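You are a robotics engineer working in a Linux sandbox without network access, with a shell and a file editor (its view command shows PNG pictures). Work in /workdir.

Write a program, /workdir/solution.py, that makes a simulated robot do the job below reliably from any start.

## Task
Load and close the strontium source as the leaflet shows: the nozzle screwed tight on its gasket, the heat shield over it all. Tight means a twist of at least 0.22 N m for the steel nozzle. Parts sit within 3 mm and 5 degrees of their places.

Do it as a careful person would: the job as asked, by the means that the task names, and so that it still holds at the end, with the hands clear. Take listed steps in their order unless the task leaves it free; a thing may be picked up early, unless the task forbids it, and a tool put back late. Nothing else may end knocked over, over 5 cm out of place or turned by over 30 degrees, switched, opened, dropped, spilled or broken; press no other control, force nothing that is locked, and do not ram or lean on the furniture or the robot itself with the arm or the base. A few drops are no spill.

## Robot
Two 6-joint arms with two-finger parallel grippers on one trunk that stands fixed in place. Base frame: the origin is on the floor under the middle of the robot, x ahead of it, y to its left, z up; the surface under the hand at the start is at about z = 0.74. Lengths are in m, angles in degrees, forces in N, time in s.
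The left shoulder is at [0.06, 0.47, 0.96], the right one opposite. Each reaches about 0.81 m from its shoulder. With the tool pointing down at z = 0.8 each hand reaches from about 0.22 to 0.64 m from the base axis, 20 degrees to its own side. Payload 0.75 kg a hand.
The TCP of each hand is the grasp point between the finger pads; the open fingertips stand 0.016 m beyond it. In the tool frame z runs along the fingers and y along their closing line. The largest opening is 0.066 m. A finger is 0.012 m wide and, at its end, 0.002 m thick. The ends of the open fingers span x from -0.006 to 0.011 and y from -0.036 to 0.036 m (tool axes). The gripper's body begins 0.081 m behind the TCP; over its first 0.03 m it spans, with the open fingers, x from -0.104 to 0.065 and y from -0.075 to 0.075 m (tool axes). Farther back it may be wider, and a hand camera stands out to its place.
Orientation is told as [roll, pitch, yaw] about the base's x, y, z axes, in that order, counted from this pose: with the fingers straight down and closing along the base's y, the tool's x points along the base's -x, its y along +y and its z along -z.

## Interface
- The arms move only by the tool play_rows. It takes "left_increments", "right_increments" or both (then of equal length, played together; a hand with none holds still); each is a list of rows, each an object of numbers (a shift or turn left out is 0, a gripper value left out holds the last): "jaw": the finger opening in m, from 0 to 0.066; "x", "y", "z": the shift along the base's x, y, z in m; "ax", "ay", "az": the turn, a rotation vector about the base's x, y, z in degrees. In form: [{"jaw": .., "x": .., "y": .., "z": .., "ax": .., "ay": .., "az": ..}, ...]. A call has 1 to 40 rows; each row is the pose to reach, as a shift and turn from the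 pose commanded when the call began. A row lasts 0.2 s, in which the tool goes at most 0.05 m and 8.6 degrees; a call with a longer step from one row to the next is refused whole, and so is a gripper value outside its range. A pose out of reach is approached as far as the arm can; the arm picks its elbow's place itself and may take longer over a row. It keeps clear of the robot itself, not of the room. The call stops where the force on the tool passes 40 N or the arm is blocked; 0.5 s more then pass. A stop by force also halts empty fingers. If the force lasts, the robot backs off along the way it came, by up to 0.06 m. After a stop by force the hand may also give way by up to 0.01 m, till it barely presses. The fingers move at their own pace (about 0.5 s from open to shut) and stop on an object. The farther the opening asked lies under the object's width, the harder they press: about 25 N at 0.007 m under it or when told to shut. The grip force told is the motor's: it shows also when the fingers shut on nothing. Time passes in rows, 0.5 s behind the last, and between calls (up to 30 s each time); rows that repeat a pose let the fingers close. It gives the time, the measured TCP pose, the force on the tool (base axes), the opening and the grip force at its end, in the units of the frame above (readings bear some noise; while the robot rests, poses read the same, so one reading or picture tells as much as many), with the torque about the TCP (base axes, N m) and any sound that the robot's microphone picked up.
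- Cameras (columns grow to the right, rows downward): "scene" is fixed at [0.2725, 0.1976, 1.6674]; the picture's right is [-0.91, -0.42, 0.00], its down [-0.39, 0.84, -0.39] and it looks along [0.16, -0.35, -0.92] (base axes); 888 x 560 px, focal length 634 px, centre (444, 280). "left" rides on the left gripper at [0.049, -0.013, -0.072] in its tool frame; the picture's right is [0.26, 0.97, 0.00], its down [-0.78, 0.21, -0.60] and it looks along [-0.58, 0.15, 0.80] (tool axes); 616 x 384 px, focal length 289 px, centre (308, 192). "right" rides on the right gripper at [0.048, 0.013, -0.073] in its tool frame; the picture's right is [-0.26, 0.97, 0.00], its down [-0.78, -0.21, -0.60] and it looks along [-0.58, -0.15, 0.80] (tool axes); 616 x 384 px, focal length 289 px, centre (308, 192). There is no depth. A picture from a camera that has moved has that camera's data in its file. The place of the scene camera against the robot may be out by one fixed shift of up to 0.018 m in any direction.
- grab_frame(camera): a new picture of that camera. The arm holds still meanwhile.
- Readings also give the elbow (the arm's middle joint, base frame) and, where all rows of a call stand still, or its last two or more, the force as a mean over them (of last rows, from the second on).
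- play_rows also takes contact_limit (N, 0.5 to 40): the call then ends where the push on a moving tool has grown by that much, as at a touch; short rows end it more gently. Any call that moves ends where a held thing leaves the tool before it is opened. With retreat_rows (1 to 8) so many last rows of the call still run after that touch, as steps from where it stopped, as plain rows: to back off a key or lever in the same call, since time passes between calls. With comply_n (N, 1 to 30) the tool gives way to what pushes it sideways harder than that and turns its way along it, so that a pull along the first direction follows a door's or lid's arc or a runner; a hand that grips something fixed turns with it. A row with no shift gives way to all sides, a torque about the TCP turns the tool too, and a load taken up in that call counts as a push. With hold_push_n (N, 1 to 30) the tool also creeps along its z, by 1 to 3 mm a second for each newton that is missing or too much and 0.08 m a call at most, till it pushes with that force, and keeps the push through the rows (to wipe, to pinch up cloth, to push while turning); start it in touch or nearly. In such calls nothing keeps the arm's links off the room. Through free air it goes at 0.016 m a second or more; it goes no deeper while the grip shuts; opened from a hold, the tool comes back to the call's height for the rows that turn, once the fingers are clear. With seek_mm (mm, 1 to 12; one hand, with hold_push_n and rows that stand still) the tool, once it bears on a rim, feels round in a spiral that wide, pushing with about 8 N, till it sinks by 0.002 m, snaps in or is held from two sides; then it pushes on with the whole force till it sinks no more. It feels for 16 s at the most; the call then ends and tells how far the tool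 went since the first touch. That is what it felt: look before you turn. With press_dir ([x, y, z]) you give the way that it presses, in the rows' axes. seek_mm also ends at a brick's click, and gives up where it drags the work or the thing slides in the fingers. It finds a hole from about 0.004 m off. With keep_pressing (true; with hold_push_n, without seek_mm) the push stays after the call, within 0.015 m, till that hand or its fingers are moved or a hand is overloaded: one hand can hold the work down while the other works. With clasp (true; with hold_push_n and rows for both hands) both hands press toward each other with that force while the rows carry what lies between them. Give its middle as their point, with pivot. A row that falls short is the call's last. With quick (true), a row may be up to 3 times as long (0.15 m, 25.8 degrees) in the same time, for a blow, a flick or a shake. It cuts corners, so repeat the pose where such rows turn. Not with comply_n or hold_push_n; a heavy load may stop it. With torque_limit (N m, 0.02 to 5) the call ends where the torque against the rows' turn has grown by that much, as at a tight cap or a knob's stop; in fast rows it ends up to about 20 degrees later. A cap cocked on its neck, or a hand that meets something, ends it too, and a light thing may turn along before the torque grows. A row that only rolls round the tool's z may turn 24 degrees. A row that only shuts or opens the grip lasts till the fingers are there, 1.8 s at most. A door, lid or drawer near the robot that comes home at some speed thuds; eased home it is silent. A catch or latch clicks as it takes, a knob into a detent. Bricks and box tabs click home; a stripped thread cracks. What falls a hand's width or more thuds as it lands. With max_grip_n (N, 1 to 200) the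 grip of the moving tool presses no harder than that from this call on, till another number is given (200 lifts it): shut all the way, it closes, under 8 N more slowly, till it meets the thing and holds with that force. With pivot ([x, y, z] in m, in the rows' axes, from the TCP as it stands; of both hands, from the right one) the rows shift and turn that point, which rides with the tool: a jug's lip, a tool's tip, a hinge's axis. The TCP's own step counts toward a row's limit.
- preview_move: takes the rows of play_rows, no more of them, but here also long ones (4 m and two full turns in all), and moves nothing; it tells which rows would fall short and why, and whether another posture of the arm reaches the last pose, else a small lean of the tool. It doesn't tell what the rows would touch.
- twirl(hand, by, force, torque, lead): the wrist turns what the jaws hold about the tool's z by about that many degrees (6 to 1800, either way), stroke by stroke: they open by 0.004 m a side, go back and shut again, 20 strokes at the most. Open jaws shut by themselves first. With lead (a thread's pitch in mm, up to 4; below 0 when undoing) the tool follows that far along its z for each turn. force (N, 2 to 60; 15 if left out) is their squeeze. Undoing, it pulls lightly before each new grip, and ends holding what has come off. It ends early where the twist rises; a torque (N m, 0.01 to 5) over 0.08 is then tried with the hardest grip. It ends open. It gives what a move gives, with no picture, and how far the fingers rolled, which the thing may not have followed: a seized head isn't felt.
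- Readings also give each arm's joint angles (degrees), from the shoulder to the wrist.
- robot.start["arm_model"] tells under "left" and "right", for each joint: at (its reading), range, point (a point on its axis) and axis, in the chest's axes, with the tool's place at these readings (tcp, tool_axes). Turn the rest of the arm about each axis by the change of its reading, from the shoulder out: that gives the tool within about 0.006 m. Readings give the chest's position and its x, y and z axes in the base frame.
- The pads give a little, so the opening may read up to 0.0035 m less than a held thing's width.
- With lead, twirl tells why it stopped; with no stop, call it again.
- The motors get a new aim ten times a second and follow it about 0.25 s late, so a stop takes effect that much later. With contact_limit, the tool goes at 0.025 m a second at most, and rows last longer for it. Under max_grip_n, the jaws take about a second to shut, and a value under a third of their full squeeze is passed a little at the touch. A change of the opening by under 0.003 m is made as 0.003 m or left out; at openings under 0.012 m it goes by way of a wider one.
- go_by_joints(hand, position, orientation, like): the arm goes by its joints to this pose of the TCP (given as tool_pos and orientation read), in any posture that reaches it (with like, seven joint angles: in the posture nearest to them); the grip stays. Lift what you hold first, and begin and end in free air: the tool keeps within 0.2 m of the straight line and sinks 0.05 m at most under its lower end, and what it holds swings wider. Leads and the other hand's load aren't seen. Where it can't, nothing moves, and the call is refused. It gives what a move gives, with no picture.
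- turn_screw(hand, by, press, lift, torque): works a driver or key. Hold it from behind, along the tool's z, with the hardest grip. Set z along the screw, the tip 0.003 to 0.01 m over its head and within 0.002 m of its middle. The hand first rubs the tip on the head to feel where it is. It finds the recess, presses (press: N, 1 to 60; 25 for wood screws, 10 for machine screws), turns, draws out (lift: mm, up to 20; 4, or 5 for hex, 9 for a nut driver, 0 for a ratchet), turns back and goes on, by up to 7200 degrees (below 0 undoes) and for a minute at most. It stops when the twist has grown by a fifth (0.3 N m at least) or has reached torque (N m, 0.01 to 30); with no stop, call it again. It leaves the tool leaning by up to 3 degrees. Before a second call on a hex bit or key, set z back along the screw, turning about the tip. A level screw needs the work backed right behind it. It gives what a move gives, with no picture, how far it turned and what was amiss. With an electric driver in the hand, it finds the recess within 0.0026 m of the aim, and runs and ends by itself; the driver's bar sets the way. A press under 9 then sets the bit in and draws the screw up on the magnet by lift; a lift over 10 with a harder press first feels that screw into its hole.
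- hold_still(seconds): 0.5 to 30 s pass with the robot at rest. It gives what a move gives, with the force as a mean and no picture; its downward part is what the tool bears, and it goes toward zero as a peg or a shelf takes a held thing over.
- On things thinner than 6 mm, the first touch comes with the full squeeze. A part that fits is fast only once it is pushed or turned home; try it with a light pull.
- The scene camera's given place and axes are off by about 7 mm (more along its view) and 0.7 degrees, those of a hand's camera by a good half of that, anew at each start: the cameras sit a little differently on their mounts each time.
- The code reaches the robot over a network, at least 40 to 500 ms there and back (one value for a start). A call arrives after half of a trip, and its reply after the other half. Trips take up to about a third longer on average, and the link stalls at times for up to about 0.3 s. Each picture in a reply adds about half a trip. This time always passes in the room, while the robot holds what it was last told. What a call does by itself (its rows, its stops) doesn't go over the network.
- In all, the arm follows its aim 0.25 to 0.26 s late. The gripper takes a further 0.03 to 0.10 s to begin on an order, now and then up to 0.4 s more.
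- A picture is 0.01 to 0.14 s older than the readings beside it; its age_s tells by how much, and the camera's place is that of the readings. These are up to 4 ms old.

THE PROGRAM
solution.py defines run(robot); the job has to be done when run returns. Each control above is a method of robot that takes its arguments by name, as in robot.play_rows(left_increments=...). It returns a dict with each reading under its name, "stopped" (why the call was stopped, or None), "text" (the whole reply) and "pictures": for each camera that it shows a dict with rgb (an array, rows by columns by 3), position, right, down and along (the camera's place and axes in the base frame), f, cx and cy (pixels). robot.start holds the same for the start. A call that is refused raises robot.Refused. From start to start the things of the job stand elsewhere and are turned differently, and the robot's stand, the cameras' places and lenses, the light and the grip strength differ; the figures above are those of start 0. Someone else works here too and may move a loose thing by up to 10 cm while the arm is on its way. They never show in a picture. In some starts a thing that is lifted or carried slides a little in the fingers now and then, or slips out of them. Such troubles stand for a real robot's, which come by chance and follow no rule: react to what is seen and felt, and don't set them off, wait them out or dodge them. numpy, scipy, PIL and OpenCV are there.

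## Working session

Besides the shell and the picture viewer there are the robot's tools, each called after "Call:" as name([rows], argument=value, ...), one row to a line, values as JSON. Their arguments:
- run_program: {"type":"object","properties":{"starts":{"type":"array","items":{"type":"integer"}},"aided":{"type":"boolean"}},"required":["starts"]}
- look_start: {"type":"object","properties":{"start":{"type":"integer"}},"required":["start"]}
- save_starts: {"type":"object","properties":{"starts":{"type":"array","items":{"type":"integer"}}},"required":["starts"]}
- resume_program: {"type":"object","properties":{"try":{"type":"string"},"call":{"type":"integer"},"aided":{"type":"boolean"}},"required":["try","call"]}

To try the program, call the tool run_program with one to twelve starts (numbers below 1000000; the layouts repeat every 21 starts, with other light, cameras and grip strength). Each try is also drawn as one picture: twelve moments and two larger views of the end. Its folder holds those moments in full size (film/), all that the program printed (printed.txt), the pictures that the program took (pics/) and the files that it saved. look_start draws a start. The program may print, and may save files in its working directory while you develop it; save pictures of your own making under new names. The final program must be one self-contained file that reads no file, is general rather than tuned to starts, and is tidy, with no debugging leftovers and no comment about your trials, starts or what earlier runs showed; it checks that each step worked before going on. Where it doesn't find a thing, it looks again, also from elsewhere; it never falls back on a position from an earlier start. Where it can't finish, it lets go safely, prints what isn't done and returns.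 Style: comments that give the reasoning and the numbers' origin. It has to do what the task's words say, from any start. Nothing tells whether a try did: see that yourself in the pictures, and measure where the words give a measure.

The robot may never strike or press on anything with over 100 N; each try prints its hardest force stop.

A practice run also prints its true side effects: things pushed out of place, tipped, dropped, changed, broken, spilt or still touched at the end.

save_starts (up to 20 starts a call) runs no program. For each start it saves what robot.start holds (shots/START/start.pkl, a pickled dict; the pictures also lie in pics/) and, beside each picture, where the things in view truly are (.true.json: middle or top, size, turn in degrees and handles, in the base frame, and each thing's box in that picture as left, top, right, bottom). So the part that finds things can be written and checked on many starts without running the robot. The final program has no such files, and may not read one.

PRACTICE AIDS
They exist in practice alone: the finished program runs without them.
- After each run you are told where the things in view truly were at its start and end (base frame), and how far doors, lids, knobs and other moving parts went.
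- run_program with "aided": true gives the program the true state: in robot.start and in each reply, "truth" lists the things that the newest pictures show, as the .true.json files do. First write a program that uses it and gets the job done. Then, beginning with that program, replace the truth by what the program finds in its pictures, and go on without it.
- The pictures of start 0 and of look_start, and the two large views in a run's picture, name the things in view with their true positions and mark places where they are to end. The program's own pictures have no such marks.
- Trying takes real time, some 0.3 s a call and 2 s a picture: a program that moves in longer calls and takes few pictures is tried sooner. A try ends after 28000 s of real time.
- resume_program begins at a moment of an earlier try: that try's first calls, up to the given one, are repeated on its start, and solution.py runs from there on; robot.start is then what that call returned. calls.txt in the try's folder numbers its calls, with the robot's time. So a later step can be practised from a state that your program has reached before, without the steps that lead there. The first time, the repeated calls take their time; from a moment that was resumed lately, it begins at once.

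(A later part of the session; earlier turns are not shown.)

```bash
cd /workdir; cat src/h_job.py
```

```text
# --------------------------------------------------------------------- job

# Views of the source for each arm's calibration: swing from the line to its shoulder, lean and sideways tilt
# (degrees), distance (m) and finger opening (m). They differ enough to tell the joints' offsets apart.
CALIBRATION_VIEWS = [(0, 10, 0, 0.24, OPEN), (35, 15, 6, 0.2, 0.04), (-35, 15, -6, 0.2, OPEN),
                     (-15, 35, 6, 0.18, 0.04), (20, 30, -6, 0.16, OPEN), (0, 5, 0, 0.16, OPEN)]
# Where a part is aimed, beside the measured mouth of its seat, at the first try and at the later ones.
SEARCH = np.array([(0, 0, 0), (0, 0, 0), (0.6, 0, 0), (-0.3, 0.5, 0), (-0.3, -0.5, 0)]) * MM
# The nozzle's lower end over the body's top when it stands loose on its thread, and when it is screwed home.
NOZZLE_LOOSE, NOZZLE_HOME = 10.8 * MM, 6.5 * MM
# The task asks for 0.22 N m. The reading is good to about 0.05 N m, so half as much again is aimed at;
# if the fingers slip before that, the lower figure will do.
TWIST_WANTED, TWIST_ENOUGH = 0.34, 0.27


class Job:
    def __init__(self, robot):
        self.robot = robot
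        self.arms = [Arm(robot, name) for name in SIDE]
        self.parts = make_parts()
        *self.heaters, self.crucible, self.slug, self.gasket, self.nozzle, self.shield = self.parts
        self.room = Room(self.arms, self.parts)
        self.scene_error = np.zeros(3)           # from where the scene camera puts things to where they are
        self.scene = None                        # the scene camera's latest view
        self.anchors = {}                        # for each arm, its last posture at the source and its error there
        self.seated = []
        self.twists = []                         # all readings of the twist on the nozzle
        self.tight = False

    # ---- finding things

    def overviews(self):
        """Pictures of the whole mat: three by the scene camera, then some by each hand from high up."""
        for _ in range(3):
            self.room.park(*self.arms)
            self.scene = View(self.robot.grab_frame(camera="scene")["pictures"]["scene"]).moved(frame(self.scene_error))
            yield self.scene
        for arm in self.arms:
            for lookout in LOOKOUTS[arm.name]:
                self.room.park(*self.arms)
                arm.glide(PARKED[arm.name], lookout)
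                view = arm.look()
                arm.glide(PARKED[arm.name], arm.home)
                yield view

    def begin(self):
        """Find source, leaflet and parts, and calibrate the arms."""
        room = self.room
        for arm in self.arms:
            arm.home = home_for(arm, np.array(self.robot.start["pictures"]["scene"]["position"]))
            arm.glide(PARKED[arm.name], arm.home)    # the hands start high over the table, and this leads up and back
        # In plain view the source scores 0.4 to 0.7, half hidden about 0.3, and other things under 0.2.
        found = []
        for view in self.overviews():
            found.append((*source_from_above(view), view))
            LOG('source', found[-1][1][:3, 3], 'score %.2f' % found[-1][0])
            if found[-1][0] > 0.35:
                break
        score, room.source, view = max(found, key=lambda match: match[0])
        if score < 0.2:
            raise Trouble("the source is not to be seen")
        from_above = room.source[:3, 3]
        room.leaflet = find_leaflet(self.scene, room.source)[1]
        self.survey(self.scene)
        self.calibrate()
        if not view.arm:
            self.scene_error = (room.source[:3, 3] - from_above) * [1, 1, 0]
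        room.leaflet = shifted(room.leaflet, self.scene_error)
        for part in self.parts:
            part.pose = None
        LOG('scene error', self.scene_error / MM)

    def search(self, view, part):
        """Matches (score, pose), best first, of a loose part anywhere on this job's mat."""
        room, centre = self.room, np.r_[self.room.source[:2, 3], TABLE]
        view, others = room.screened(view, part), [one for one in self.parts if one is not part and one.pose is not None]

        def allowed(places):
            return room.on_mat(places, -0.04) & (norm((places - centre)[:, :2]) > FLANGE_RADIUS) \
                & view.shows(places) & ~room.behind_leaflet(places, view.eye)

        matches, whole = [], view
        if part.handled and not view.arm:        # unless it is where it was, the picture has changed where it is
            view = view.since(*part.handled)
        if part is self.slug:
            # In its block it is hard to tell from above, so the block is looked for. That scores over 0.6 in
            # plain view; less will do only until a close look has shown where it is.
            score, block = find_block(whole, part, centre, 0.45, allowed)
            LOG('   block %.2f' % score, block is not None and block[:3, 3])
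            if score > (0.6 if part.handled else 0.4 if view.arm else 0.15):
                room.block, matches = block, [(score, block @ frame(SLUG_HOLE))]
                room.stands[part] = [[*carry(block, [x, 0, 0])[:2], 24 * MM, TABLE + BLOCK[2]] for x in np.linspace(-60, 60, 6) * MM]
            if part.handled:
                matches = [best_match(view, part, [room.block @ frame(SLUG_HOLE)], 0.008, view.grain(1.2))]
        matches += [(score, pose) for height, lying in part.rests if height != SLUG_HOLE[2]
                    for score, pose in find_part(view, part, centre + height * UP, 0.45, lying, allowed) if room.bears(part, pose)
                    and all(norm(part.middle(pose) - one.middle(one.pose)) > 0.9 * (part.radius + one.radius) for one in others)]
        return sorted(matches, key=lambda match: -match[0])

    def survey(self, view):
        """Bring the loose parts' places up to date from an overview, beginning with those easiest to tell."""
        grain = view.grain(1.0)
        loose = [part for part in (self.shield, self.gasket, *self.heaters, self.slug, self.crucible, self.nozzle)
                 if part not in self.seated]
        for part in loose:
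            if part.pose is not None and not view.arm and best_match(view, part, [part.pose], 0.01, grain)[0] < 0.6 * part.score:
                part.pose = None
        for part in (part for part in loose if part.pose is None):
            matches = [pose for score, pose in self.search(view, part) if score > 0.15
                       and all(norm(part.middle(pose) - place) > 0.02 for place in part.not_at)]
            if matches:
                self.note(part, matches[0])
                part.score = best_match(view, part, [part.pose], 0.01, grain)[0]
                LOG('   survey', part.name, (part.pose[:3, 3] / MM).round(), 'tilt %d score %.2f' % (tilt_of(part.pose) / DEG, part.score))

    def note(self, part, pose):
        part.pose = pose
        if part is self.gasket and not part.handled:
            PEG.pose = frame([*pose[:2, 3], TABLE])
            self.room.stands[part] = PEG.posts()

    def calibrate(self):
        room = self.room
        calibration = Calibration(self.arms, room.source)
        for arm in self.arms:
            good, located = 0, False
            for swing, lean, tilt, distance, jaw in CALIBRATION_VIEWS * 2:
                target = room.source[:3, 3]
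                try:
                    if not room.visit(arm, target, outward(arm, target) + swing * DEG, lean * DEG, distance, tilt * DEG, jaw):
                        continue
                    views = [arm.look()]
                    if not located:
                        for opening in (0.04, 0.014):
                            arm.set_jaw(opening)
                            views.append(arm.look())
                        arm.mount = find_mount(views)
                except Trouble as trouble:
                    print(trouble)
                    continue
                for view in views:
                    view.refresh()
                    fingers = fit_fingers(view)
                    LOG(arm.name, 'fingers %.2f' % fingers.share, (gap(view.tool, fingers.pose)[:3] / MM).round(2))
                    if fingers.share > 0.6:
                        located = True
                        calibration.add(view, fingers, fingers=True)
                        calibration.solve()
                view = views[0]
                view.refresh()
                fit = fit_shape([view], source_shape, calibration.source, [5 * MM] * 3 + [2 * DEG] * 3, (8, 6, 4, 3, 2, 2))
                if fit.share < 0.7:
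                    fit = first_source_fit(view, calibration.source)
                if fit.share < 0.6 and not good:     # an overview by an uncalibrated hand can be off by a hand's width
                    fit = first_source_fit(view, source_from_above(view)[1])
                LOG(arm.name, 'source %.2f' % fit.share, (gap(calibration.source, fit.pose) / ([MM] * 3 + [DEG] * 3)).round(2))
                if fit.share > 0.6:
                    good += 1
                    calibration.add(view, fit)
                    calibration.solve()
                    room.source = calibration.source
                if good >= len(CALIBRATION_VIEWS) and located:
                    break
            if good < 4 or not located:
                raise Trouble("the %s camera cannot be calibrated on the source" % arm.name)
            room.park(arm)
        LOG('cal', room.source[:3, 3], [(arm.zero / DEG).round(2) for arm in self.arms])

    def anchored(self, view, part, needed=False):
        """A hand camera's view for measuring a part at the source, which it is lined up with.

        What is left after the calibration is mostly under a millimetre, but up to 4 mm in unusual postures.
        """
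        source, arm = self.room.source, view.arm
        joints, motion = self.anchors.get(arm, (np.inf, None))
        kept = np.abs(view.joints - joints).max() < 0.3 * DEG
        motion = motion if kept else np.eye(4)
        bare = self.room.screened(view.moved(motion), None)
        for scale, reaches, enough in ((1, (4, 3, 2, 2), 0.68), (4, (8, 6, 4, 3, 2, 2), 0.5)):
            spread = spread_about(source, frame(view.eye), np.repeat([0.7 * MM, 0.25 * DEG], 3) * scale)
            fit = fit_shape([bare], source_shape, source, spread, reaches)
            LOG('      anchor', view.arm.name, 'kept' * int(kept), 'share %.2f n %d' % (fit.share, fit.count), (gap(source, fit.pose) / ([MM] * 3 + [DEG] * 3)).round(2))
            if fit.share > enough and fit.share * fit.count > 27:
                motion, kept = source @ invert(fit.pose) @ motion, True
                self.anchors[arm] = (view.joints, motion)
                break
        if needed and not kept:
            raise Trouble("the %s camera cannot make out the source" % arm.name)
        return self.room.screened(view.moved(motion), part)

    # ---- taking a part

    def sight(self, arm, part, views, reach):
        """Look at a resting part once more and fit it in all these views. Tells whether it is there."""
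        views.append(self.room.screened(arm.look(), part))
        score, fit = fit_resting(views[-1:], self.room, part, part.middle(part.pose), reach)
        KEEP('sight', views[-1], (part.name, fit.pose))
        LOG('   sight', part.name, 'score %.2f share %.2f' % (score, fit.share), (gap(part.pose, fit.pose)[:3] / MM).round(1))
        if norm(part.middle(fit.pose) - part.middle(part.pose)) > 6 * MM:
            del views[:-1]                       # it has been moved since the earlier views
        if len(views) > 1 and score > 0.3:       # glare may spoil one view, so their joint score counts too
            joint, fit = fit_resting(views, self.room, part, part.middle(fit.pose), 4 * MM)
            score = max(score, joint)
            LOG('     both score %.2f share %.2f' % (joint, fit.share), (fit.place / MM).round(1))
        if score < part.least_score:
            return False
        LOG('     truth', TRUE(part, fit.pose, self.room.source))
        self.note(part, fit.pose)
        return True

    def approach(self, part, seat):
        """Look at a part from the side, and then along the way in. Gives (part, arm, tool pose, hold) for
        taking it, or for taking another part that is in the way; None if either is not there."""
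        room, views, middle = self.room, [], part.middle(part.pose)
        grasp = plan_grasp(room, part, seat)
        arm = grasp[0] if grasp else min(self.arms, key=lambda arm: norm(middle - SHOULDER[arm.name]))
        facing = bearing(np.cross(grasp[1][:3, 1], UP)) if grasp else 0
        azimuths, lean, lying = facing + np.array([-115, -65, 65, 115]) * DEG, 15 * DEG, tilt_of(part.pose) > 45 * DEG
        if part is self.crucible and lying:      # one of its ends has to be seen
            azimuths, lean = bearing(part.pose[:3, 2]) + np.array([-160, -20, 20, 160]) * DEG, 35 * DEG
        azimuth = min(azimuths, key=lambda azimuth: abs(wrap(azimuth - outward(arm, middle))))
        distance = max(0.15 + 2 * part.radius, 2.5 * part.length * lying)     # so that all of it is in the picture
        if not (room.visit(arm, middle, azimuth, lean, distance) and self.sight(arm, part, views, max(0.03, part.radius))):
            return part.dismiss()
        # Slug and gasket stay on their stands, which are not to be moved.
        others = [one for one in self.parts if one.pose is not None and one not in (part, self.slug, self.gasket, *self.seated)]
        other = seat and in_the_way(room, part, seat, others)
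        if other:
            LOG('   in the way', other.name)
            return self.approach(other, None)
        for _ in range(3):
            before, grasp = part.pose, plan_grasp(room, part, seat)
            if not grasp:
                print("no hand can take the %s where it seems to be" % part.name)
                return part.dismiss()
            arm, tool, hold = grasp
            room.park(room.other(arm))
            room.travel(arm, backed(tool), jaw=OPEN)
            if not self.sight(arm, part, views, 0.02):
                part.pose = None
                return None
            if norm(part.middle(before) - part.middle(part.pose)) < 5 * MM and before[:3, 2] @ part.pose[:3, 2] > 0.98:
                # The same grasp on the part as it was last measured.
                swing = turn(np.cross(before[:3, 2], part.pose[:3, 2]))
                return part, arm, frame(part.pose[:3, 3], swing) @ frame(-before[:3, 3]) @ tool, hold
        raise Trouble("the %s does not keep its place" % part.name)

    def pick_up(self, part, arm, tool, hold):
        """From the backed-off pose of a grasp, take the part and lift it."""
        arm.move([backed(tool, 0.025)], 0.008, jaw=part.width(hold) + TAKING_ROOM)
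        for _ in range(3):
            arm.move([tool], 0.004, rest=2)
            LOG('   at grasp', (tool[:3, :3].T @ gap(tool, arm.pose)[:3] / MM).round(1), (gap(tool, arm.pose)[3:] / DEG).round(1))
            if near(arm.pose, tool, 2.5 * MM, 2 * DEG):
< truncated lines 257-313 >
...(self, arm, seat, tool):
        """Bring the other hand's camera to where it sees the seat from the side, clear of the tool's way."""
        observer, target = self.room.other(arm), seat.at(seat.gate)
        straight, facing = outward(observer, target), bearing(np.cross(tool[:3, 1], UP))
        swing = min(wrap(facing + np.array([-90, 90]) * DEG - straight), key=abs)
        self.room.visit(observer, target, straight + np.clip(swing, -25 * DEG, 25 * DEG), 40 * DEG,
                        0.15 + 1.5 * arm.part.radius, coming=[tool, backed(tool)])

    def present(self, arm, seat):
        """Hold the part over its seat and measure it there. Gives the height at which it is to be let go."""
        for _ in range(3):
            planned = arm.hold
            tool = plan_seating(self.room, arm, arm.part, planned, seat)[1]
            if tool is None:
                break
            release = (tool @ planned)[2, 3]
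            self.room.travel(arm, shifted(tool, (seat.clear + 0.025 - release) * UP))
            self.observe(arm, seat, tool)
            self.measure(arm)
            if alike(arm.hold, planned):
                return release
        raise Trouble("the %s cannot be seated as it is held" % arm.part.name)

    def insert(self, arm, seat):
        def upright(height):
            """The tool's pose that holds the part upright over its seat."""
            return frame(seat.at(height), righted(arm.pose @ arm.hold)[:3, :3]) @ invert(arm.hold)

        release, planned = self.present(arm, seat), arm.hold
        arm.move([upright(seat.clear + 0.015), upright(seat.gate + 8 * MM)], 3 * MM, rest=2)
        for search in SEARCH:
            pose = self.measure(arm)
            if not alike(arm.hold, planned):
                raise Trouble("the %s has shifted in the fingers" % arm.part.name)
            if tilt_of(pose) > 1.5 * DEG or norm(pose[:3, 3] - seat.at(seat.gate + 7 * MM)) > 4 * MM:
                arm.move([upright(seat.gate + 14 * MM), upright(seat.gate + 8 * MM)], 2 * MM, rest=2)
                self.measure(arm)
            arm.thread(arm.hold[:3, 3], seat.at(seat.gate) + search, 3.5 * MM)
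            pose = self.measure(arm)
            off, depth = norm(pose[:2, 3] - seat.place[:2]), seat.gate - pose[2, 3]
            LOG('   off', ((pose[:2, 3] - seat.place[:2]) / MM).round(2), 'depth %.1f tilt %.1f' % (depth / MM, tilt_of(pose) / DEG))
            # A part that has caught on the rim swings in the fingers, so its middle may sink all the same.
            if depth > 2 * MM and off < 5 * MM and tilt_of(pose) < 12 * DEG:
                break
            arm.move([shifted(arm.pose, (depth + 9 * MM) * UP)], 3 * MM, free=False)
        else:
            raise Trouble("the %s does not go in" % arm.part.name)
        for height in np.linspace(pose[2, 3], release, int(max(pose[2, 3] - release + 0.011, 0) / 0.012) + 1)[1:]:
            arm.move([upright(height)], 2.5 * MM, free=False, rest=2)
            LOG('   down', (((arm.pose @ arm.hold)[:3, 3] - seat.at(height)) / MM).round(1), 'left %.1f' % ((height - seat.place[2]) / MM), arm.force)
            if (arm.pose @ arm.hold)[2, 3] > height + 8 * MM:
                break                            # the hand wedges it in the bore; let go, it slides home
        self.let_go(arm)

    def let_go(self, arm):
        part = arm.part
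        arm.relax()
        part.pose, arm.part = arm.pose @ arm.hold, None
        arm.set_jaw(part.width(arm.hold) + LEAVING_ROOM)
        arm.move([backed(arm.pose)], 0.006, free=False)

    def put_down(self, arm):
        """Put the held part on the mat, to take it afresh."""
        self.room.park(self.room.other(arm))
        due = [part for part in self.parts if part not in self.seated][:1]
        tool = plan_resting(self.room, arm, {part: self.seat_of(part) for part in [arm.part] + due
                                             if part is arm.part or part.pose is not None})
        LOG('   put down', (tool @ arm.hold)[:3, 3], 'tilt %d' % (tilt_of(tool @ arm.hold) / DEG))
        self.room.travel(arm, shifted(tool, BACK_OFF * UP))
        arm.move([shifted(tool, 0.012 * UP)], 0.006)
        with suppress(Trouble):                  # a stop here only means that the part has met the mat early
            arm.move([shifted(tool, -1 * MM * UP)], 0.003, free=False, rest=2)
        part = arm.part
        self.let_go(arm)
        self.room.park(arm)
        part.pose = None                         # it may topple or roll, so it is looked for anew

    def inspect(self, part, seat):
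        """The pose of a part that sits or sticks in its seat, seen by both hands' cameras; None if it is not there."""
        target = seat.at(max(seat.gate, seat.place[2] + part.length / 2))
        for arm in filter(parked, self.arms):
            self.room.visit(arm, target, outward(arm, target), 35 * DEG, 0.15 + 1.5 * part.radius)
        views = [self.anchored(arm.look(), part) for arm in self.arms]
        for view in views:
            KEEP('seated', view, (part.name, seat.pose))
        for low, high in ((-0.5 * MM, 1.5 * MM), (3 * MM, seat.gate - seat.place[2] + 3 * MM)):
            score, fit = fit_seated(views, part, seat, low, high)
            LOG('   inspect score %.2f share %.2f' % (score, fit.share), ((fit.place - seat.place) / MM).round(1), 'tilt %.1f' % (tilt_of(fit.pose) / DEG))
            LOG('     truth', TRUE(part, fit.pose, self.room.source))
            if score > 0.35:                     # a part gets 0.49 or more, an empty seat 0.26 at the most
                return fit.pose
        return None

    def seat_of(self, part):
        """The depths were measured on seated parts."""
        source = self.room.source
        top, neck = source[2, 3], source[2, 3] + NECK_HEIGHT
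        clear = max([neck] + [one.pose[2, 3] + one.length for one in self.seated if one is not part])
        if part in self.heaters:
            return Seat(frame(carry(source, HOLES[self.heaters.index(part)] - 32 * MM * UP)), top, clear)
        crucible = top - 20 * MM
        rim = crucible + self.crucible.length
        height, gate = {self.crucible: (crucible, neck), self.slug: (crucible + 3.5 * MM, rim), self.gasket: (neck, rim),
                        self.nozzle: (top + NOZZLE_LOOSE, neck + self.gasket.length), self.shield: (top - BODY_HEIGHT, top)}[part]
        return Seat(frame([*source[:2, 3], height]), gate, clear)

    def raise_load(self, arm, seat):
        """Draw a held part straight up, if it is in its seat or low over it."""
        place = (arm.pose @ arm.hold)[:3, 3]
        if norm(place[:2] - seat.place[:2]) < 0.02 and place[2] < seat.clear + 0.01:
            arm.move([shifted(arm.pose, (seat.clear + 0.02 - place[2]) * UP)], 0.004, free=False)

    def take_out(self, part, seat):
        """Take up a part that sticks in its seat."""
        grasp = plan_grasp(self.room, part, seat)
        if not grasp:
            raise Trouble("no hand can take the %s out" % part.name)
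        arm, tool, _ = grasp
        self.room.park(self.room.other(arm))
        self.room.travel(arm, backed(tool))
        self.pick_up(part, *grasp)
        self.raise_load(arm, seat)

    def recover(self, seat):
        """After a trouble: find out whether the part is still held, get clear and park the empty hands."""
        for arm in self.arms:
            with suppress(Trouble):
                if arm.part:
                    arm.grip(arm.part.grip_force)
                    arm.part = arm.part if arm.grips(arm.part.width(arm.hold)) else None
                if arm.part:
                    self.raise_load(arm, seat)
                else:
                    arm.set_jaw(arm.jaw or arm.width + TAKING_ROOM)
                    if arm.pose[2, 3] < seat.clear + 0.02:
                        arm.move([backed(arm.pose)], 0.006, free=False)
                if arm.adrift or not arm.part:
                    self.room.park(arm)
        self.room.retries += 1

    def install(self, part, maybe_in=False):
        """Fetch a part, put it in and check it; after a trouble, go on from the state that things are in."""
        LOG('==', part.name)
        seat, misses, troubles = self.seat_of(part), 0, 0
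        self.room.retries = 0
        for _ in range(24):
            KEEP('state', None, SNAP(self))
            arm = next((arm for arm in self.arms if arm.part), None)
            try:
                if arm is None and not maybe_in:
                    self.fetch(part, seat)
                elif arm is None:
                    part.pose, maybe_in = self.inspect(part, seat), False
                    if part.pose is not None and abs(part.pose[2, 3] - seat.place[2]) < 2.8 * MM and tilt_of(part.pose) < 5 * DEG:
                        part.pose = seat.pose
                        return self.seated.append(part)
                    if part.pose is not None:
                        print("the %s is not home and is taken out again" % part.name)
                        self.take_out(part, seat)
                # A part that keeps missing its seat is taken afresh; not the gasket, which is hard to get off the mat.
                elif arm.part is part and (misses < 3 or part is self.gasket) \
                        and plan_seating(self.room, arm, part, arm.hold, seat)[1] is not None:
                    maybe_in, misses = True, misses + 1
                    self.insert(arm, seat)
                else:
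                    maybe_in, misses = False, 0
                    self.put_down(arm)
            except Trouble as trouble:
                print(trouble)
                LOG('TROUBLE', trouble)
                maybe_in, troubles = bool(part.handled), troubles + 1
                self.recover(seat)
                if troubles > 7:
                    break
        raise Trouble("the %s could not be put in" % part.name)

    # ---- tightening the nozzle

    def stroke(self, arm, start):
        """One turning stroke from the tool's start pose. Gives the highest twist that the nozzle has borne."""
        nozzle, axis = self.nozzle, self.nozzle.pose[:3, 3]
        facing, turned, peak = outward(arm, axis) + STROKE / 2, 0, 0
        if not near(arm.pose, start, 0.03, 20 * DEG):
            self.room.travel(arm, backed(start), jaw=nozzle.grip_width + TAKING_ROOM)
        for _ in range(2):
            if not near(arm.pose, start, 4 * MM, 4 * DEG):
                arm.move([start], 0.004, rest=2)
                arm.relax()
        arm.follow([swivelled(arm, axis, facing)], free=False)
        arm.grip(FULL_GRIP)
        LOG('   grip', arm.width, arm.squeeze, arm.force, (gap(start, arm.pose) / ([MM] * 3 + [DEG] * 3)).round(1), 'truth', TRUE(nozzle, nozzle.pose, None))
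        if not arm.grips(nozzle.grip_width):
            raise Trouble("the fingers have missed the nozzle")
        arm.bear_down()                          # or the hand would lift a nozzle whose thread has not yet caught
        twist = 0
        while turned < STROKE and peak < TWIST_WANTED:
            # On the gasket the twist grows by 0.04 N m a degree, so short steps follow its first rise.
            turned += (1.5 if twist > 0.1 else 7.5) * DEG
            arm.follow([swivelled(arm, axis, facing - turned)], free=False, rest=0)
            self.twists.append(-arm.torque @ arm.pose[:3, 2])
            # Most readings are those of the free-running thread: they tell the wrist's own friction.
            before, twist = twist, self.twists[-1] - np.clip(np.median(self.twists), 0.04, 0.12)
            peak = max(peak, (before + twist) / 2)
            LOG('        turned %.1f twist %.2f' % (turned / DEG, self.twists[-1]), arm.width, arm.force, (gap(start, arm.pose)[:3] / MM).round(1))
        LOG('   stroke %.0f peak %.2f base %.2f' % (turned / DEG, peak, np.median(self.twists)), 'truth', TRUE(nozzle, nozzle.pose, None))
        arm.relax()
        arm.set_jaw(nozzle.grip_width + TAKING_ROOM)
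        arm.follow([swivelled(arm, axis, facing - angle) for angle in np.linspace(turned, 0, 8)], free=False)
        return peak

    def tighten(self):
        """Screw the nozzle down until it bears the twist at a fresh grip too, and is seen to be home."""
        room, nozzle, seat = self.room, self.nozzle, self.seat_of(self.nozzle)
        home = Seat(frame(seat.at(room.source[2, 3] + NOZZLE_HOME)), seat.gate, seat.clear)
        room.park(*self.arms)
        KEEP('state', None, SNAP(self))
        # At this height the pads lie well on the nozzle's flats, and the fingertips clear the heaters by 15 mm.
        arm, start = plan_turning(room, home.place + 26 * MM * UP)
        LOG('== tighten', arm.name, 'lean %.0f' % (180 - tilt_of(start) / DEG))
        peaks = [0, 0]
        # The thread takes about twelve strokes.
        for _ in range(24):
            try:
                peaks.append(self.stroke(arm, start))
                if min(peaks[-2:]) > TWIST_WANTED or min(peaks[-3:]) > TWIST_ENOUGH:
                    arm.move([backed(arm.pose)], 0.006, free=False)
                    pose = self.inspect(nozzle, home)
                    if pose is None or pose[2, 3] > home.place[2] + 1.5 * MM:
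                        raise Trouble("the nozzle binds before it is home")
                    nozzle.pose, self.tight = home.pose, True
                    return
            except Trouble as trouble:
                print(trouble)
                LOG('TROUBLE', trouble)
                empty = arm.width < nozzle.grip_width / 2
                self.recover(seat)
                if empty and self.inspect(nozzle, home) is None:
                    return print("the nozzle has come off")
                room.park(room.other(arm))
        raise Trouble("the nozzle could not be screwed tight")

    def seal(self):
        """Put on gasket and nozzle, and tighten. A nozzle that comes off may take the gasket with it."""
        for attempt in range(3):
            self.install(self.gasket, maybe_in=attempt > 0)
            self.install(self.nozzle)
            self.tighten()
            if self.tight:
                return
            for part in (self.gasket, self.nozzle):
                self.seated.remove(part)
                part.pose = None
        raise Trouble("the nozzle does not stay on")

    def leave(self):
        """Put down what is still held, get the hands clear, and tell what is not done."""
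        for arm in sorted(self.arms, key=lambda arm: arm.part is None):
            for self.room.retries in range(6):
                with suppress(Trouble):
                    if arm.part:
                        self.raise_load(arm, self.seat_of(arm.part))
                        self.put_down(arm)
                    self.room.park(arm)
        undone = ["the %s is not in" % part.name for part in self.parts if part not in self.seated]
        undone += [] if self.tight else ["the nozzle is not tight"]
        print("Not done: %s." % ", ".join(undone) if undone else "The source is loaded and closed.")
```

```bash
cd /workdir; cat src/b_arm.py src/g_plan.py
```

```text
# ------------------------------------------------------------------ motion

OPEN = 0.066
# How much each joint is used to aim a part sideways, and a safe share of its dead band to skip when it
# turns round. Forearm roll and wrist pitch have the least friction for their lever.
AIMING = np.array([0.1, 0, 0.1, 1, 1, 0]) ** 2
SLACK = np.array([0, 0, 0, 0.08, 0.15, 0]) * DEG


class Friction:
    """A Kalman filter for how far each joint's aim must lead the joint to move it.

    Friction holds a joint until its aim leaves a dead band, and the arm's weight shifts that band. The state
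    is the shift for each metre of lever (6), the bands' middles without it (6) and their half widths (6).
    The starting values are typical ones from stepping the joints to and fro; every move refines them.
    """

    def __init__(self, name):
        self.name = name
        self.state = np.array([0, 4.2, 0.8, 2.5, 1.5, 0, 0, 0.85, 0, 0, 0, 0, 0.15, 1.2, 0.4, 0.12, 0.15, 0.15]) * DEG
        self.doubt = np.diag((np.r_[0, 1.5, 1.5, 2, 2, 0, 0.1, 0.5, 0.4, 0.2, 0.2, 0.1, 0.1, 0.4, 0.2, 0.15, 0.15, 0.15] * DEG) ** 2)

    def slope(self, joints, way):
        return np.hstack([np.diag(jacobian(self.name, joints)[2]), np.eye(6), np.diag(way)])

    def lead(self, joints, way):
        """The lead at which the joints go this way (+1 or -1 each), or with 0 the middle of the band."""
        return self.slope(joints, way) @ self.state

    def unsettle(self, amount):
        """Sag and friction change with posture and load; amount 1 stands for a wholly new posture."""
        drift = np.r_[np.zeros(6), 0.1, 0.4, 0.3, 0.1, 0.15, 0.1, 0.04, 0.2, 0.12, 0.05, 0.06, 0.04] * DEG
        self.doubt += np.diag(drift ** 2) * min(amount, 1)

    def learn(self, joints, way, lead, noise):
        """Joints that have just moved freely rest at the edge of their bands."""
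        moved = way != 0
        slope = self.slope(joints, way)[moved]
        gain = self.doubt @ slope.T @ np.linalg.inv(slope @ self.doubt @ slope.T + np.diag(noise[moved] ** 2))
        self.state += gain @ (lead[moved] - slope @ self.state)
        self.doubt -= gain @ slope @ self.doubt


class Arm:
    """One arm: its readings, its calibration and moves that allow for the joints' friction."""

    def __init__(self, robot, name):
        self.robot, self.name = robot, name
        self.zero = np.zeros(6)                  # true joint angle minus its reading
        self.friction = Friction(name)
        self.take(robot.start)
        self.aim = forward(name, self.at_ease)   # the pose last commanded, which rows count from
        self.adrift = True                       # whether that pose is only a guess, as at the start and after a stop
        self.jaw = self.width
        self.given_mount = invert(self.pose) @ View(robot.start["pictures"][name]).pose
        self.mount = self.given_mount            # the camera in the tool frame
        self.home = None                         # the pose at which it waits
        self.part = self.hold = None             # the part in the fingers, and its pose in the tool frame

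    def take(self, reply):
        """Keep this arm's readings. The joints are worked out from the tool's pose, which has more digits."""
        name = self.name
        axes = Rotation.from_euler("xyz", reply[name + "_orientation"], degrees=True).as_matrix() @ DOWN
        self.joints = inverse(name, frame(reply[name + "_tool_pos"], axes))
        self.torque = np.array(reply[name + "_wrist_torque"])
        self.width = reply[name + "_width"]
        self.reply = reply

    @property
    def pose(self):
        """Where the tool truly is."""
        return self.pose_at(self.joints)

    @property
    def lead(self):
        """How far each joint's aim is ahead of its reading."""
        return wrap(inverse(self.name, self.aim) - self.joints)

    @property
    def at_ease(self):
        """The joints' aims at which the arm stays where it is and pushes on nothing."""
        return self.joints + self.friction.lead(self.joints, np.zeros(6))

    def pose_at(self, joints):
        return forward(self.name, joints + self.zero)

    def joints_for(self, pose):
        return inverse(self.name, pose) - self.zero

    def play(self, aims, jaw=None, **options):
        """Command these joint aims, a row each; steps too long for a row are cut up."""
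        poses, last = [], inverse(self.name, self.aim)
        for aim in aims:
            for count in range(1, 100):
                part = [forward(self.name, last + (aim - last) * (k + 1) / count) for k in range(count)]
                steps = np.array([gap(a, b) for a, b in zip([poses[-1] if poses else self.aim] + part, part)])
                if norm(steps[:, :3]).max() < 0.048 and norm(steps[:, 3:]).max() < 8.3 * DEG:
                    break
            else:
                raise Trouble("a move of the %s arm cannot be cut into rows" % self.name)
            poses += part
            last = aim
        if jaw is not None:
            self.jaw = float(np.clip(jaw, 0, OPEN))
        while poses:
            # A call takes 40 rows, and its rotation vectors must stay well under half a turn.
            steps = [gap(self.aim, pose) for pose in poses[:40]]
            count = next((k for k, step in enumerate(steps) if norm(step[3:]) > 150 * DEG), len(steps))
            rows = [dict(zip(("x", "y", "z", "ax", "ay", "az"), np.r_[step[:3], step[3:] / DEG].tolist()))
                    for step in steps[:count]]
            if jaw is not None:
                rows[0]["jaw"] = self.jaw
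            try:
                self.take(self.robot.play_rows(**{self.name + "_increments": rows}, **options))
            except self.robot.Refused as refusal:
                raise Trouble("a move of the %s arm was refused: %s" % (self.name, refusal))
            # After a stop, or a row that fell short, the robot's commanded pose is wherever the arm got to.
            fault = self.reply["stopped"] or ("out of reach" in self.reply["text"] and "a pose was out of reach")
            if fault:
                self.aim, self.adrift = forward(self.name, self.at_ease), True
                LOG('STOP', [line for line in self.reply["text"].split('\n') if 'reach' in line or 'stopped' in line])
                raise Trouble("the %s arm did not finish a move: %s" % (self.name, fault))
            self.aim, poses = poses[count - 1], poses[count:]

    def pin_aim(self):
        """In free air, command the guessed pose outright. A degree's error in it would upset a stretched elbow."""
        orientation = Rotation.from_matrix(self.aim[:3, :3] @ DOWN).as_euler("xyz", degrees=True)
        with suppress(self.robot.Refused):
            self.take(self.robot.go_by_joints(hand=self.name, position=self.aim[:3, 3].tolist(), orientation=orientation.tolist(),
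                                              like=list(self.reply[self.name + "_joint angles"])))
            self.adrift = bool(self.reply["stopped"])

    def follow(self, path, jaw=None, free=True, rest=1, **options):
        """Move through these joint readings. Each joint's aim leads it by its dead band, in the way it goes."""
        start, lead = self.joints, self.lead
        aims, anchor, way, run = [], start.copy(), np.zeros(6), np.zeros(6)
        for joints in path:
            step = np.where(np.abs(joints - anchor) > 0.02 * DEG, joints - anchor, 0)
            run = np.where(step * way < 0, 0, run) + np.abs(step)
            way, anchor = np.where(step != 0, np.sign(step), way), anchor + step
            before, lead = lead, np.where(way != 0, self.friction.lead(joints, way), lead)
            if not aims and len(path) > 1 and np.abs(lead - before).max() > 0.5 * DEG:
                aims.append(start + lead)        # cross the bands first, so that all joints set off together
            aims.append(joints + lead)
        self.play(aims + aims[-1:] * rest, jaw, **options)
        self.friction.unsettle(np.abs(self.joints - start).max() / (40 * DEG))
        if free and not self.adrift:
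            went = ((self.joints - start) * way > 0.1 * DEG) | (run > 1.5 * DEG)
            speed = np.abs(path[-1] - (path[-2] if len(path) > 1 else start))
            # At a stretched elbow the robot's own aims for it and the shoulder stray from those worked out here.
            stretched = np.array([0, 0.05, 0.1, 0, 0, 0]) * max(50 * DEG - self.joints[2], 0)
            self.friction.learn(self.joints, way * went, self.lead, 0.04 * DEG + 0.03 * speed + stretched)

    def glide(self, *poses):
        """Go through poses by the joints' shortest ways, which must be known to be free."""
        path = [self.joints]
        for goal in map(self.joints_for, poses):
            path += list(np.linspace(path[-1], goal, int(np.abs(goal - path[-1]).max() / (6 * DEG)) + 2)[1:])
        self.follow(path[1:], rest=2)

    def move(self, poses, step, **options):
        """Go through these tool poses in straight lines, by about one step a row."""
        path = []
        for start, end in zip([self.pose] + poses, poses):
            way = gap(start, end)
            count = int(max(1, np.ceil(norm(way[:3]) / step), np.ceil(norm(way[3:]) / (6 * DEG))))
            path += [self.joints_for(nudged(start, way * (k + 1) / count)) for k in range(count)]
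        self.follow(path, **options)

    def thread(self, point, mouth, depth):
        """Lower a point of the tool through a mouth just below it, until it is that deep or meets something.

        From rest the joints stick and then jump, the heavy ones by a millimetre or more. So the light wrist
        joints do the aiming, and the shoulder alone, whose arc is nearly upright here, does the lowering.
        """
        way, stalled = np.zeros(6), 0
        falling = self.friction.lead(self.joints, np.ones(6))[1]     # the lead at which the shoulder goes down
        step = np.eye(6)[1] * max(falling - 0.5 * DEG - self.lead[1], 0)
        for _ in range(60):
            tip, slope = carry(self.pose, point), jacobian(self.name, self.joints + self.zero)
            lever = slope[:3] + np.cross(slope[3:].T, tip - self.pose[:3, 3]).T
            over = tip[2] - mouth[2]
            off = (mouth + lever[:, 1] / lever[2, 1] * max(over, 0) - tip)[:2]
            if over > 1 * MM:
                falling = max(falling, self.lead[1])
            # Leading by 0.8 degrees more than in free air, the shoulder presses with about 3 N.
            pressing = self.lead[1] > falling + 0.8 * DEG
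            stalled += pressing
            LOG('        over %.1f off' % (over / MM), (off / MM).round(2), 'lead %.2f' % ((self.lead[1] - falling) / DEG), self.force)
            if over < -depth or stalled > 4:
                return
            if norm(off) > 0.15 * MM:
                shift = unit(off) * np.clip(norm(off), 0.3 * MM, 0.8 * MM)
                aiming = AIMING * (np.linalg.solve(lever[:2] * AIMING @ lever[:2].T, shift) @ lever[:2])
                before, way = way, np.where(np.abs(aiming) * norm(lever.T) > 0.12 * MM, np.sign(aiming), way)
                step += aiming + SLACK * (way - before)
            if not pressing and (norm(off) < 0.35 * MM or not 0 < over < 4.5 * MM):
                step[1] += 0.13 * DEG
            self.play([inverse(self.name, self.aim) + step])
            step = np.zeros(6)

    def relax(self):
        self.play([self.at_ease])

    def bear_down(self):
        """Rest the hand, with about 2 N, on what it holds, so that it follows that down."""
        aim = self.at_ease
        aim[1] = self.joints[1] + self.friction.lead(self.joints, np.ones(6))[1] + 0.4 * DEG
        self.play([aim])

    def grip(self, force):
        self.set_jaw(0, max_grip_n=force)

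    def set_jaw(self, jaw, **options):
        self.play([inverse(self.name, self.aim)] * 2, jaw, **options)

    def grips(self, width):
        """The pads give, so the opening reads up to 3.5 mm less than a held part's width."""
        return -5 * MM < self.width - width < 2.5 * MM

    def look(self):
        view = View(self.robot.grab_frame(camera=self.name)["pictures"][self.name], self)
        self.joints = view.joints.copy()         # the picture's readings are the newest
        return view

# The fingers open by this much more than a part's width to take it, and to let it go.
TAKING_ROOM, LEAVING_ROOM = 14 * MM, 7 * MM
# The hand comes and goes along its fingers by this much, and lifts a part by as much.
BACK_OFF = 45 * MM
# A screwing stroke, which lies evenly about the line from the shoulder.
STROKE = 90 * DEG


class Seat:
    """Where a part goes. Heights are those of its lower end: where the close fit begins (gate),
    and where it clears all that stands round the seat (clear)."""

    def __init__(self, pose, gate, clear):
        self.pose, self.place, self.gate, self.clear = pose, pose[:3, 3], gate, clear

    def at(self, height):
        return np.r_[self.place[:2], height]


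def backed(tool, by=BACK_OFF):
    return shifted(tool, -by * tool[:3, 2])


def alike(hold, other):
    """Whether a plan that was made for one hold also serves for the other."""
    return near(invert(hold), invert(other), 7 * MM, 8 * DEG)


def outward(arm, place):
    return bearing(place - SHOULDER[arm.name])


def awkwardness(arm, tools):
    """What it costs to bring the tool to these poses: about 1 for a posture that is just comfortable."""
    costs = []
    for tool in tools:
        joints = arm.joints_for(tool)
        if ease(joints) < 1 * DEG:
            return np.inf
        costs.append((max(0, 25 * DEG - ease(joints)) / (10 * DEG)) ** 2 + (joints[3] / (70 * DEG)) ** 2 + (joints[5] / (90 * DEG)) ** 2)
    return max(costs)


def tightness(arm, clearance, states):
    """What it costs that the hand comes near to things in these states (tool pose, opening)."""
    least = min(clearance(arm_balls(arm, arm.joints_for(tool), width)) for tool, width in states)
    return np.inf if least < 0 else (max(0, 6 * MM - least) / (2.5 * MM)) ** 2


def disfavour(room, index):
    """After each setback, another third of the options is favoured, and more strongly."""
    return min(room.retries, 3) * ((index + room.retries) % 3 > 0)


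def cheapest(options, extra):
    """The least (cost, option), where each (cost, option) gets an extra cost that is slow to work out."""
    best = (np.inf, None)
    for cost, option in sorted(options, key=lambda pair: pair[0]):
        if cost >= best[0]:
            break
        best = min(best, (cost + extra(option), option), key=lambda pair: pair[0])
    return best


def spun_tools(pose, hold):
    """The tool's poses all round a part's axis."""
    return [pose @ frame(axes=about_z(spin)) @ invert(hold) for spin in np.arange(0, 360, 7.5) * DEG]


def plan_taking(room, arm, part, hold):
    """The (cost, tool pose) for taking a part from where it rests."""
    clearance, width = room.checker(), part.width(hold) + TAKING_ROOM
    tools = spun_tools(part.pose, hold)
    # Fingers that do not close level bring the lower one down on the mat.
    options = [(awkwardness(arm, [tool, backed(tool), shifted(tool, BACK_OFF * UP)]) + (tool[2, 1] / 0.3) ** 2
                + disfavour(room, index // 4), tool) for index, tool in enumerate(tools)]
    return cheapest(options, lambda tool: tightness(arm, clearance, [(tool, width), (backed(tool, 0.02), width), (backed(tool), OPEN)]))


def plan_seating(room, arm, part, hold, seat):
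    """The (cost, tool pose) for letting a part go at its seat, or a little over it where the fingers have no room."""
    clearance, options = room.checker(but=part), []
    for tool in spun_tools(seat.pose, hold):
        cost = awkwardness(arm, [tool, shifted(tool, (seat.clear + 0.025 - seat.place[2]) * UP), backed(tool)])
        options += [(cost + (drop / (5 * MM)) ** 2, shifted(tool, drop * UP)) for drop in np.array([0, 2, 4, 6, 9, 12, 16]) * MM
                    if drop <= max(seat.gate - seat.place[2] - 4 * MM, 4 * MM)]
    widths = [part.width(hold), part.width(hold) + LEAVING_ROOM]
    return cheapest(options, lambda tool: tightness(arm, clearance, itertools.product([tool, backed(tool, 0.02)], widths)))


def plan_hold(room, part, seat=None):
    """The (cost, (arm, hold)) that serves best where the part rests and, if one is given, at its seat."""
    def cost_of(option):
        arm, hold = option
        cost = plan_taking(room, arm, part, hold)[0]
        return cost + plan_seating(room, arm, part, hold, seat)[0] if seat and np.isfinite(cost) else cost

    # At a lean of 15 degrees the hand's own camera sees both the part's lower end and its seat.
    # A part that is only to be put elsewhere is best taken from straight above.
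    wished = 15 * DEG if seat else tilt_of(part.pose)
    holds = [(((lean - wished) / (25 * DEG)) ** 2, part.hold(lean)) for lean in np.arange(-90, 136, 7.5) * DEG]
    holds += [] if seat else [(4, hold) for hold in part.spare_holds()]
    return cheapest([(cost, (arm, hold)) for arm in room.arms for cost, hold in holds], cost_of)


def in_the_way(room, part, seat, others):
    """The other part, if there is one, but for which this one could go straight to its seat, or else at all.
    A part that has been put aside before is moved again only if there is no other way."""
    for goal in (seat, None):
        if plan_hold(room, part, goal)[1]:
            return None
        for other in (other for other in others if not (goal and other.handled)):
            emptier = copy.copy(room)
            emptier.parts = [one for one in room.parts if one is not other]
            if plan_hold(emptier, part, goal)[1]:
                return other
    return None


def plan_grasp(room, part, seat):
    """The (arm, tool pose, hold) for taking a part, or None. If no hold serves at its seat, it must be put down on the way."""
    option = plan_hold(room, part, seat)[1] or plan_hold(room, part)[1]
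    if option is None:
        return None
    arm, hold = option
    LOG('   plan', part.name, arm.name, round(np.arctan2(-hold[0, 2], -hold[2, 2]) / DEG))
    return arm, plan_taking(room, arm, part, hold)[1], hold


def plan_resting(room, arm, seats):
    """The tool's pose for putting its part on a free spot of the mat. seats: by part, that of this part and of
    any that it makes way for; they should all be easy to reach afterwards."""
    part, options = arm.part, []
    posts = np.vstack([room.posts(), [*room.source[:2, 3], 0.075, 0]])
    for index, (reach, azimuth) in enumerate(itertools.product(np.arange(0.3, 0.67, 0.04), np.arange(0, 85, 6) * DEG)):
        azimuth *= -SIDE[arm.name]
        place = np.r_[(SHOULDER[arm.name] + reach * level(azimuth))[:2], TABLE]
        space = min(room.over_leaflet(place), *(norm(posts[:, :2] - place[:2]) - posts[:, 2]))
        # If it cannot be stood up, it lies with its lower end away from the arm: leaning outward, the hand can right it.
        for pose, extent in ((frame(place), part.radius), (shifted(part.lying(azimuth + np.pi), place), part.length / 2)):
            if room.on_mat(place, extent + 0.03) and space > extent + 0.035:
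                cost, tool = plan_seating(room, arm, part, arm.hold, Seat(pose, pose[2, 3], pose[2, 3] + 0.02))
                # Within 0.1 m of another thing, a tall part would be in the hand's way.
                crowding = max(extent + 0.1 - space, 0) / 0.02 * part.length / 0.1
                options.append((cost + crowding ** 2 + disfavour(room, index), tool))

    def onward(tool):
        later, rested, total = copy.copy(room), copy.copy(part), 0
        rested.pose, later.parts = tool @ arm.hold, room.parts + [rested]
        for one, seat in seats.items():
            one = rested if one is part else one
            cost = plan_hold(later, one, seat)[0]
            # A detour over the mat is worse than any straight way, and a part that cannot be taken worse still.
            total += cost if cost < 50 else min(50 + plan_hold(later, one)[0], 150)
        return total

    tool = cheapest(sorted(options, key=lambda option: option[0])[:8], onward)[1]
    if tool is None:
        raise Trouble("there is no place to put the %s down" % part.name)
    return tool


def plan_turning(room, pinch):
    """The arm and the tool's pose that begin a screwing stroke: as upright as the arm reaches with ease."""
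    for lean, arm in itertools.product(np.arange(0, 41, 1) * DEG, sorted(room.arms, key=lambda arm: norm(pinch - SHOULDER[arm.name]))):
        tool = frame(pinch, tool_axes(outward(arm, pinch) + STROKE / 2, lean)) @ frame(-PINCH)
        # At an elbow under 50 degrees the hand's height is erratic, and friction alone reads as 25 N at the tool.
        # A leaning hand rises and sinks in each stroke, though, so the two are traded off.
        if arm.joints_for(tool)[2] > 58 * DEG - 0.8 * lean and ease(arm.joints_for(backed(tool))) > 0:
            return arm, tool
    raise Trouble("no hand can turn the nozzle")


def swivelled(arm, axis, facing):
    """The joints that keep the pinch on an upright axis while the hand faces another way.

    Shoulder and elbow, which stick and jump, stay as they are. So the wrist keeps to its circle round the
    waist, where that meets the line through the axis along the facing, and the hand leans to reach the axis.
    """
    shoulder, wrist = SHOULDER[arm.name], carry(arm.pose, -HAND * UP)
    along, aside = (about_z(-facing) @ (axis - shoulder))[:2]
    short = along - np.sqrt(norm((wrist - shoulder)[:2]) ** 2 - aside ** 2)
    axes = tool_axes(facing, np.arcsin((short + PINCH[0]) / (HAND + PINCH[2])))
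    return arm.joints_for(frame(np.r_[axis[:2], wrist[2]] - short * level(facing) + HAND * axes[:, 2], axes))
```

```bash
cd /workdir; sed -n 248,314p src/h_job.py; cat src/z_main.py src/hook.py src/z_drop.py
```

```text
        raise Trouble("the %s does not keep its place" % part.name)

    def pick_up(self, part, arm, tool, hold):
        """From the backed-off pose of a grasp, take the part and lift it."""
        arm.move([backed(tool, 0.025)], 0.008, jaw=part.width(hold) + TAKING_ROOM)
        for _ in range(3):
            arm.move([tool], 0.004, rest=2)
            LOG('   at grasp', (tool[:3, :3].T @ gap(tool, arm.pose)[:3] / MM).round(1), (gap(tool, arm.pose)[3:] / DEG).round(1))
            if near(arm.pose, tool, 2.5 * MM, 2 * DEG):
                break
        part.handle(self.scene)
        if not near(arm.pose, tool, 5 * MM, 4 * DEG):
            part.pose = None
            raise Trouble("the fingers do not get round the %s" % part.name)
        arm.grip(part.grip_force)
        LOG('   gripped', arm.width, arm.squeeze)
        if not arm.grips(part.width(hold)):
            part.pose = None
            raise Trouble("the fingers have missed the %s" % part.name)
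        arm.part, arm.hold, part.pose, gripped = part, hold, None, arm.width
        arm.move([shifted(arm.pose, 0.02 * UP)], 0.004, free=False, rest=0)
        # A sound grip keeps its width. A round part that is held short of its widest gets squeezed out.
        if 1.5 * MM < gripped - arm.width < gripped / 4:
            arm.move([shifted(tool, 3 * MM * UP)], 0.006, free=False)
            self.let_go(arm)
            part.pose = None
            raise Trouble("the %s was slipping from the fingers" % part.name)
        arm.move([shifted(arm.pose, (BACK_OFF - 0.02) * UP)], 0.008)

    def fetch(self, part, seat):
        """Find a loose part and pick it up, or first another one that is in its way."""
        for view in self.overviews():
            self.survey(view)
            if part.pose is not None:
                grasp = self.approach(part, seat)
                if grasp:
                    return self.pick_up(*grasp)
                self.room.retries += 1
        part.not_at = []
        raise Trouble("the %s is not to be found" % part.name)

    # ---- seating a part

    def measure(self, arm):
        """Where the held part is, seen by its own hand's camera and by the other hand's from the side."""
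        part = arm.part
        if not arm.grips(part.grip_width):
            raise Trouble("the %s has left the fingers" % part.name)
        views = [self.anchored(self.room.other(arm).look(), part, needed=True), self.anchored(arm.look(), part)]
        # A part seldom slides or swings far, so the fit of a wider search has to be clearly better.
        score, fit = fit_held(views, part, arm.hold, 2.5 * MM, 6 * DEG)
        for swing, wanted, margin in ((24 * DEG, 1, 0.03), (75 * DEG, 0.45, 0.08)):
            if score < wanted:
                wide = fit_held(views, part, arm.hold, 10 * MM, swing)
                score, fit = wide if wide[0] > score + margin else (score, fit)
        for view in views:
            KEEP('held', view, (part.name, fit.pose))
        LOG('   held score %.2f share %.2f n %d' % (score, fit.share, fit.count), 'moved', (arm.pose[:3, :3].T @ gap(arm.pose @ arm.hold, fit.pose)[:3] / MM).round(2),
            (arm.pose[:3, :3].T @ gap(arm.pose @ arm.hold, fit.pose)[3:] / DEG).round(1), 'force', arm.force)
        LOG('     truth', TRUE(part, fit.pose, self.room.source))
        if score < 0.33:
            raise Trouble("the %s cannot be made out in the fingers" % part.name)
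        arm.hold = invert(arm.pose) @ fit.pose
        return fit.pose

    def observe(self, arm, seat, tool):
        """Bring the other hand's camera to where it sees the seat from the side, clear of the tool's way."""


def run(robot):
    job = Job(robot)
    try:
        job.begin()
        for part in (*job.heaters, job.crucible, job.slug):
            job.install(part)
        job.seal()
        job.install(job.shield)
    except Trouble as trouble:
        print("Giving up: %s." % trouble)
    job.leave()

import pickle as _pk,traceback as _tb,faulthandler as _fh
_L=[];_K=[];_CALLS=[]
np.set_printoptions(suppress=True,precision=4,linewidth=200)
Arm.force=property(lambda a:np.array(a.reply[a.name+'_wrist_force']));Arm.squeeze=property(lambda a:a.reply[a.name+'_finger_force'])
def LOG(*a): _L.append('[%d] '%len(_CALLS)+' '.join(str(x) for x in a))
def KEEP(tag,v,extra=None):
    _K.append(dict(tag=tag,extra=extra,call=len(_CALLS),**({} if v is None else dict(pose=v.pose,arm=v.arm.name if v.arm else None,joints=getattr(v,'joints',None),width=getattr(v,'width',None),tool=getattr(v,'tool',None)))))
def SNAP(J):
    return _pk.dumps(dict(arms=[dict({k:v for k,v in vars(a).items() if k in('zero','aim','adrift','jaw','mount','given_mount','hold','home')},fr=vars(a.friction),part=a.part and a.part.name) for a in J.arms],
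      parts=[dict({k:v for k,v in vars(p).items() if k in('pose','score','not_at','rests','unevenness')},handled=p.handled and (None,*p.handled[1:])) for p in J.parts],block=J.room.block,source=J.room.source,leaflet=J.room.leaflet,stands={p.name:v for p,v in J.room.stands.items()},err=J.scene_error,seated=[p.name for p in J.seated]))
def TRUE(part,pose,source):
    T=[t for c in _CALLS[-2:] for t in c[2].get('truth',[]) if t['name'].endswith(part.name.split()[-1]) and 'centre' in t]
    if not T: return None
    c=carry(pose,part.length/2*UP);t=min(T[::-1],key=lambda t:round(norm(np.array(t['centre'])-c),2))
    return 'c %s z %s tilt %s yaw %s minus fit %s'%(t['centre'],t.get('foot_top_z'),t.get('tilt'),t.get('yaw'),((np.array(t['centre'])-c)/MM).round(1))
_NB=[0,0]
def _stash(b):
    if _NB[1]+len(b)>15000000: _NB[:]=_NB[0]+1,0
    with open('png.%d'%_NB[0],'ab' if _NB[1] else 'wb') as f: f.write(b.tobytes())
    _NB[1]+=len(b);open('log.txt','w').write('\n'.join(_L)+'\n');return (_NB[0],_NB[1]-len(b),len(b))
class _Spy:
    def __init__(s,r): s._r=r;s.start=r.start;s.Refused=r.Refused
    def __getattr__(s,n):
        f=getattr(s._r,n)
        def g(**k):
            _fh.dump_traceback_later(400,file=_HANG)
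            o=f(**k)
            q=dict(o)
            if 'pictures' in q: q['pictures']={c:{**p,'rgb':_stash(cv2.imencode('.png',p['rgb'])[1])} for c,p in q['pictures'].items()}
            _CALLS.append((n,k,q));return o
        return g
_run=run
def run(robot):
    global _HANG
    _HANG=open('hang.txt','w')
    try: _run(_Spy(robot))
    except Exception: print(_tb.format_exc()[-200:]);LOG(_tb.format_exc())
    finally:
        _fh.cancel_dump_traceback_later()
        open('log.txt','w').write('\n'.join(_L)+'\n');b=_pk.dumps((robot.start,_CALLS,_K))
        for i in range(0,len(b),15000000): open('log.pkl'+('.%d'%(i//15000000) if i else ''),'wb').write(memoryview(b)[i:i+15000000])


def run(robot):
    job = Job(robot)
    try:
        job.begin()
        for part in (*job.heaters, job.crucible, job.slug):
            job.install(part)
        job.seal()
        job.install(job.shield)
    except Trouble as trouble:
        print("Giving up: %s." % trouble)
    job.leave()

_pick=Job.pick_up
def _pick_up(self,part,arm,tool,hold):
    if not hasattr(self,'_drops'):
        rng=np.random.default_rng(int(abs(sum(self.robot.start['left_joint angles'])*1000+self.robot.start['pictures']['scene']['position'][0]*1e5)))
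        self._drops={n:(0 if rng.random()<.4 else rng.uniform(.15,.6)) for n,p in (('first heater',.2),('crucible',.25),('slug',.75),('gasket',.25),('nozzle',.3),('shield',.6)) if rng.random()<p}
        LOG('DROPS',self._drops)
    _pick(self,part,arm,tool,hold)
    if part.name in self._drops:
        mode=self._drops.pop(part.name);seat=self.seat_of(part);t=plan_seating(self.room,arm,part,hold,seat)[1]
        path=mode and t is not None and self.room.route(arm,arm.joints_for(shifted(t,(seat.clear+.025-(t@hold)[2,3])*UP)))
        if path:
            k=max(1,int(len(path)*mode));arm.follow(path[:k],rest=0)
            with suppress(Trouble): arm.follow(path[k:k+4] or path[-1:],jaw=arm.width+.012,rest=0)
        LOG('DROP',part.name,mode,(arm.pose@hold)[:3,3])
        arm.set_jaw(arm.width+0.006)
        raise Trouble('staged drop of the '+part.name)
Job.pick_up=_pick_up
```

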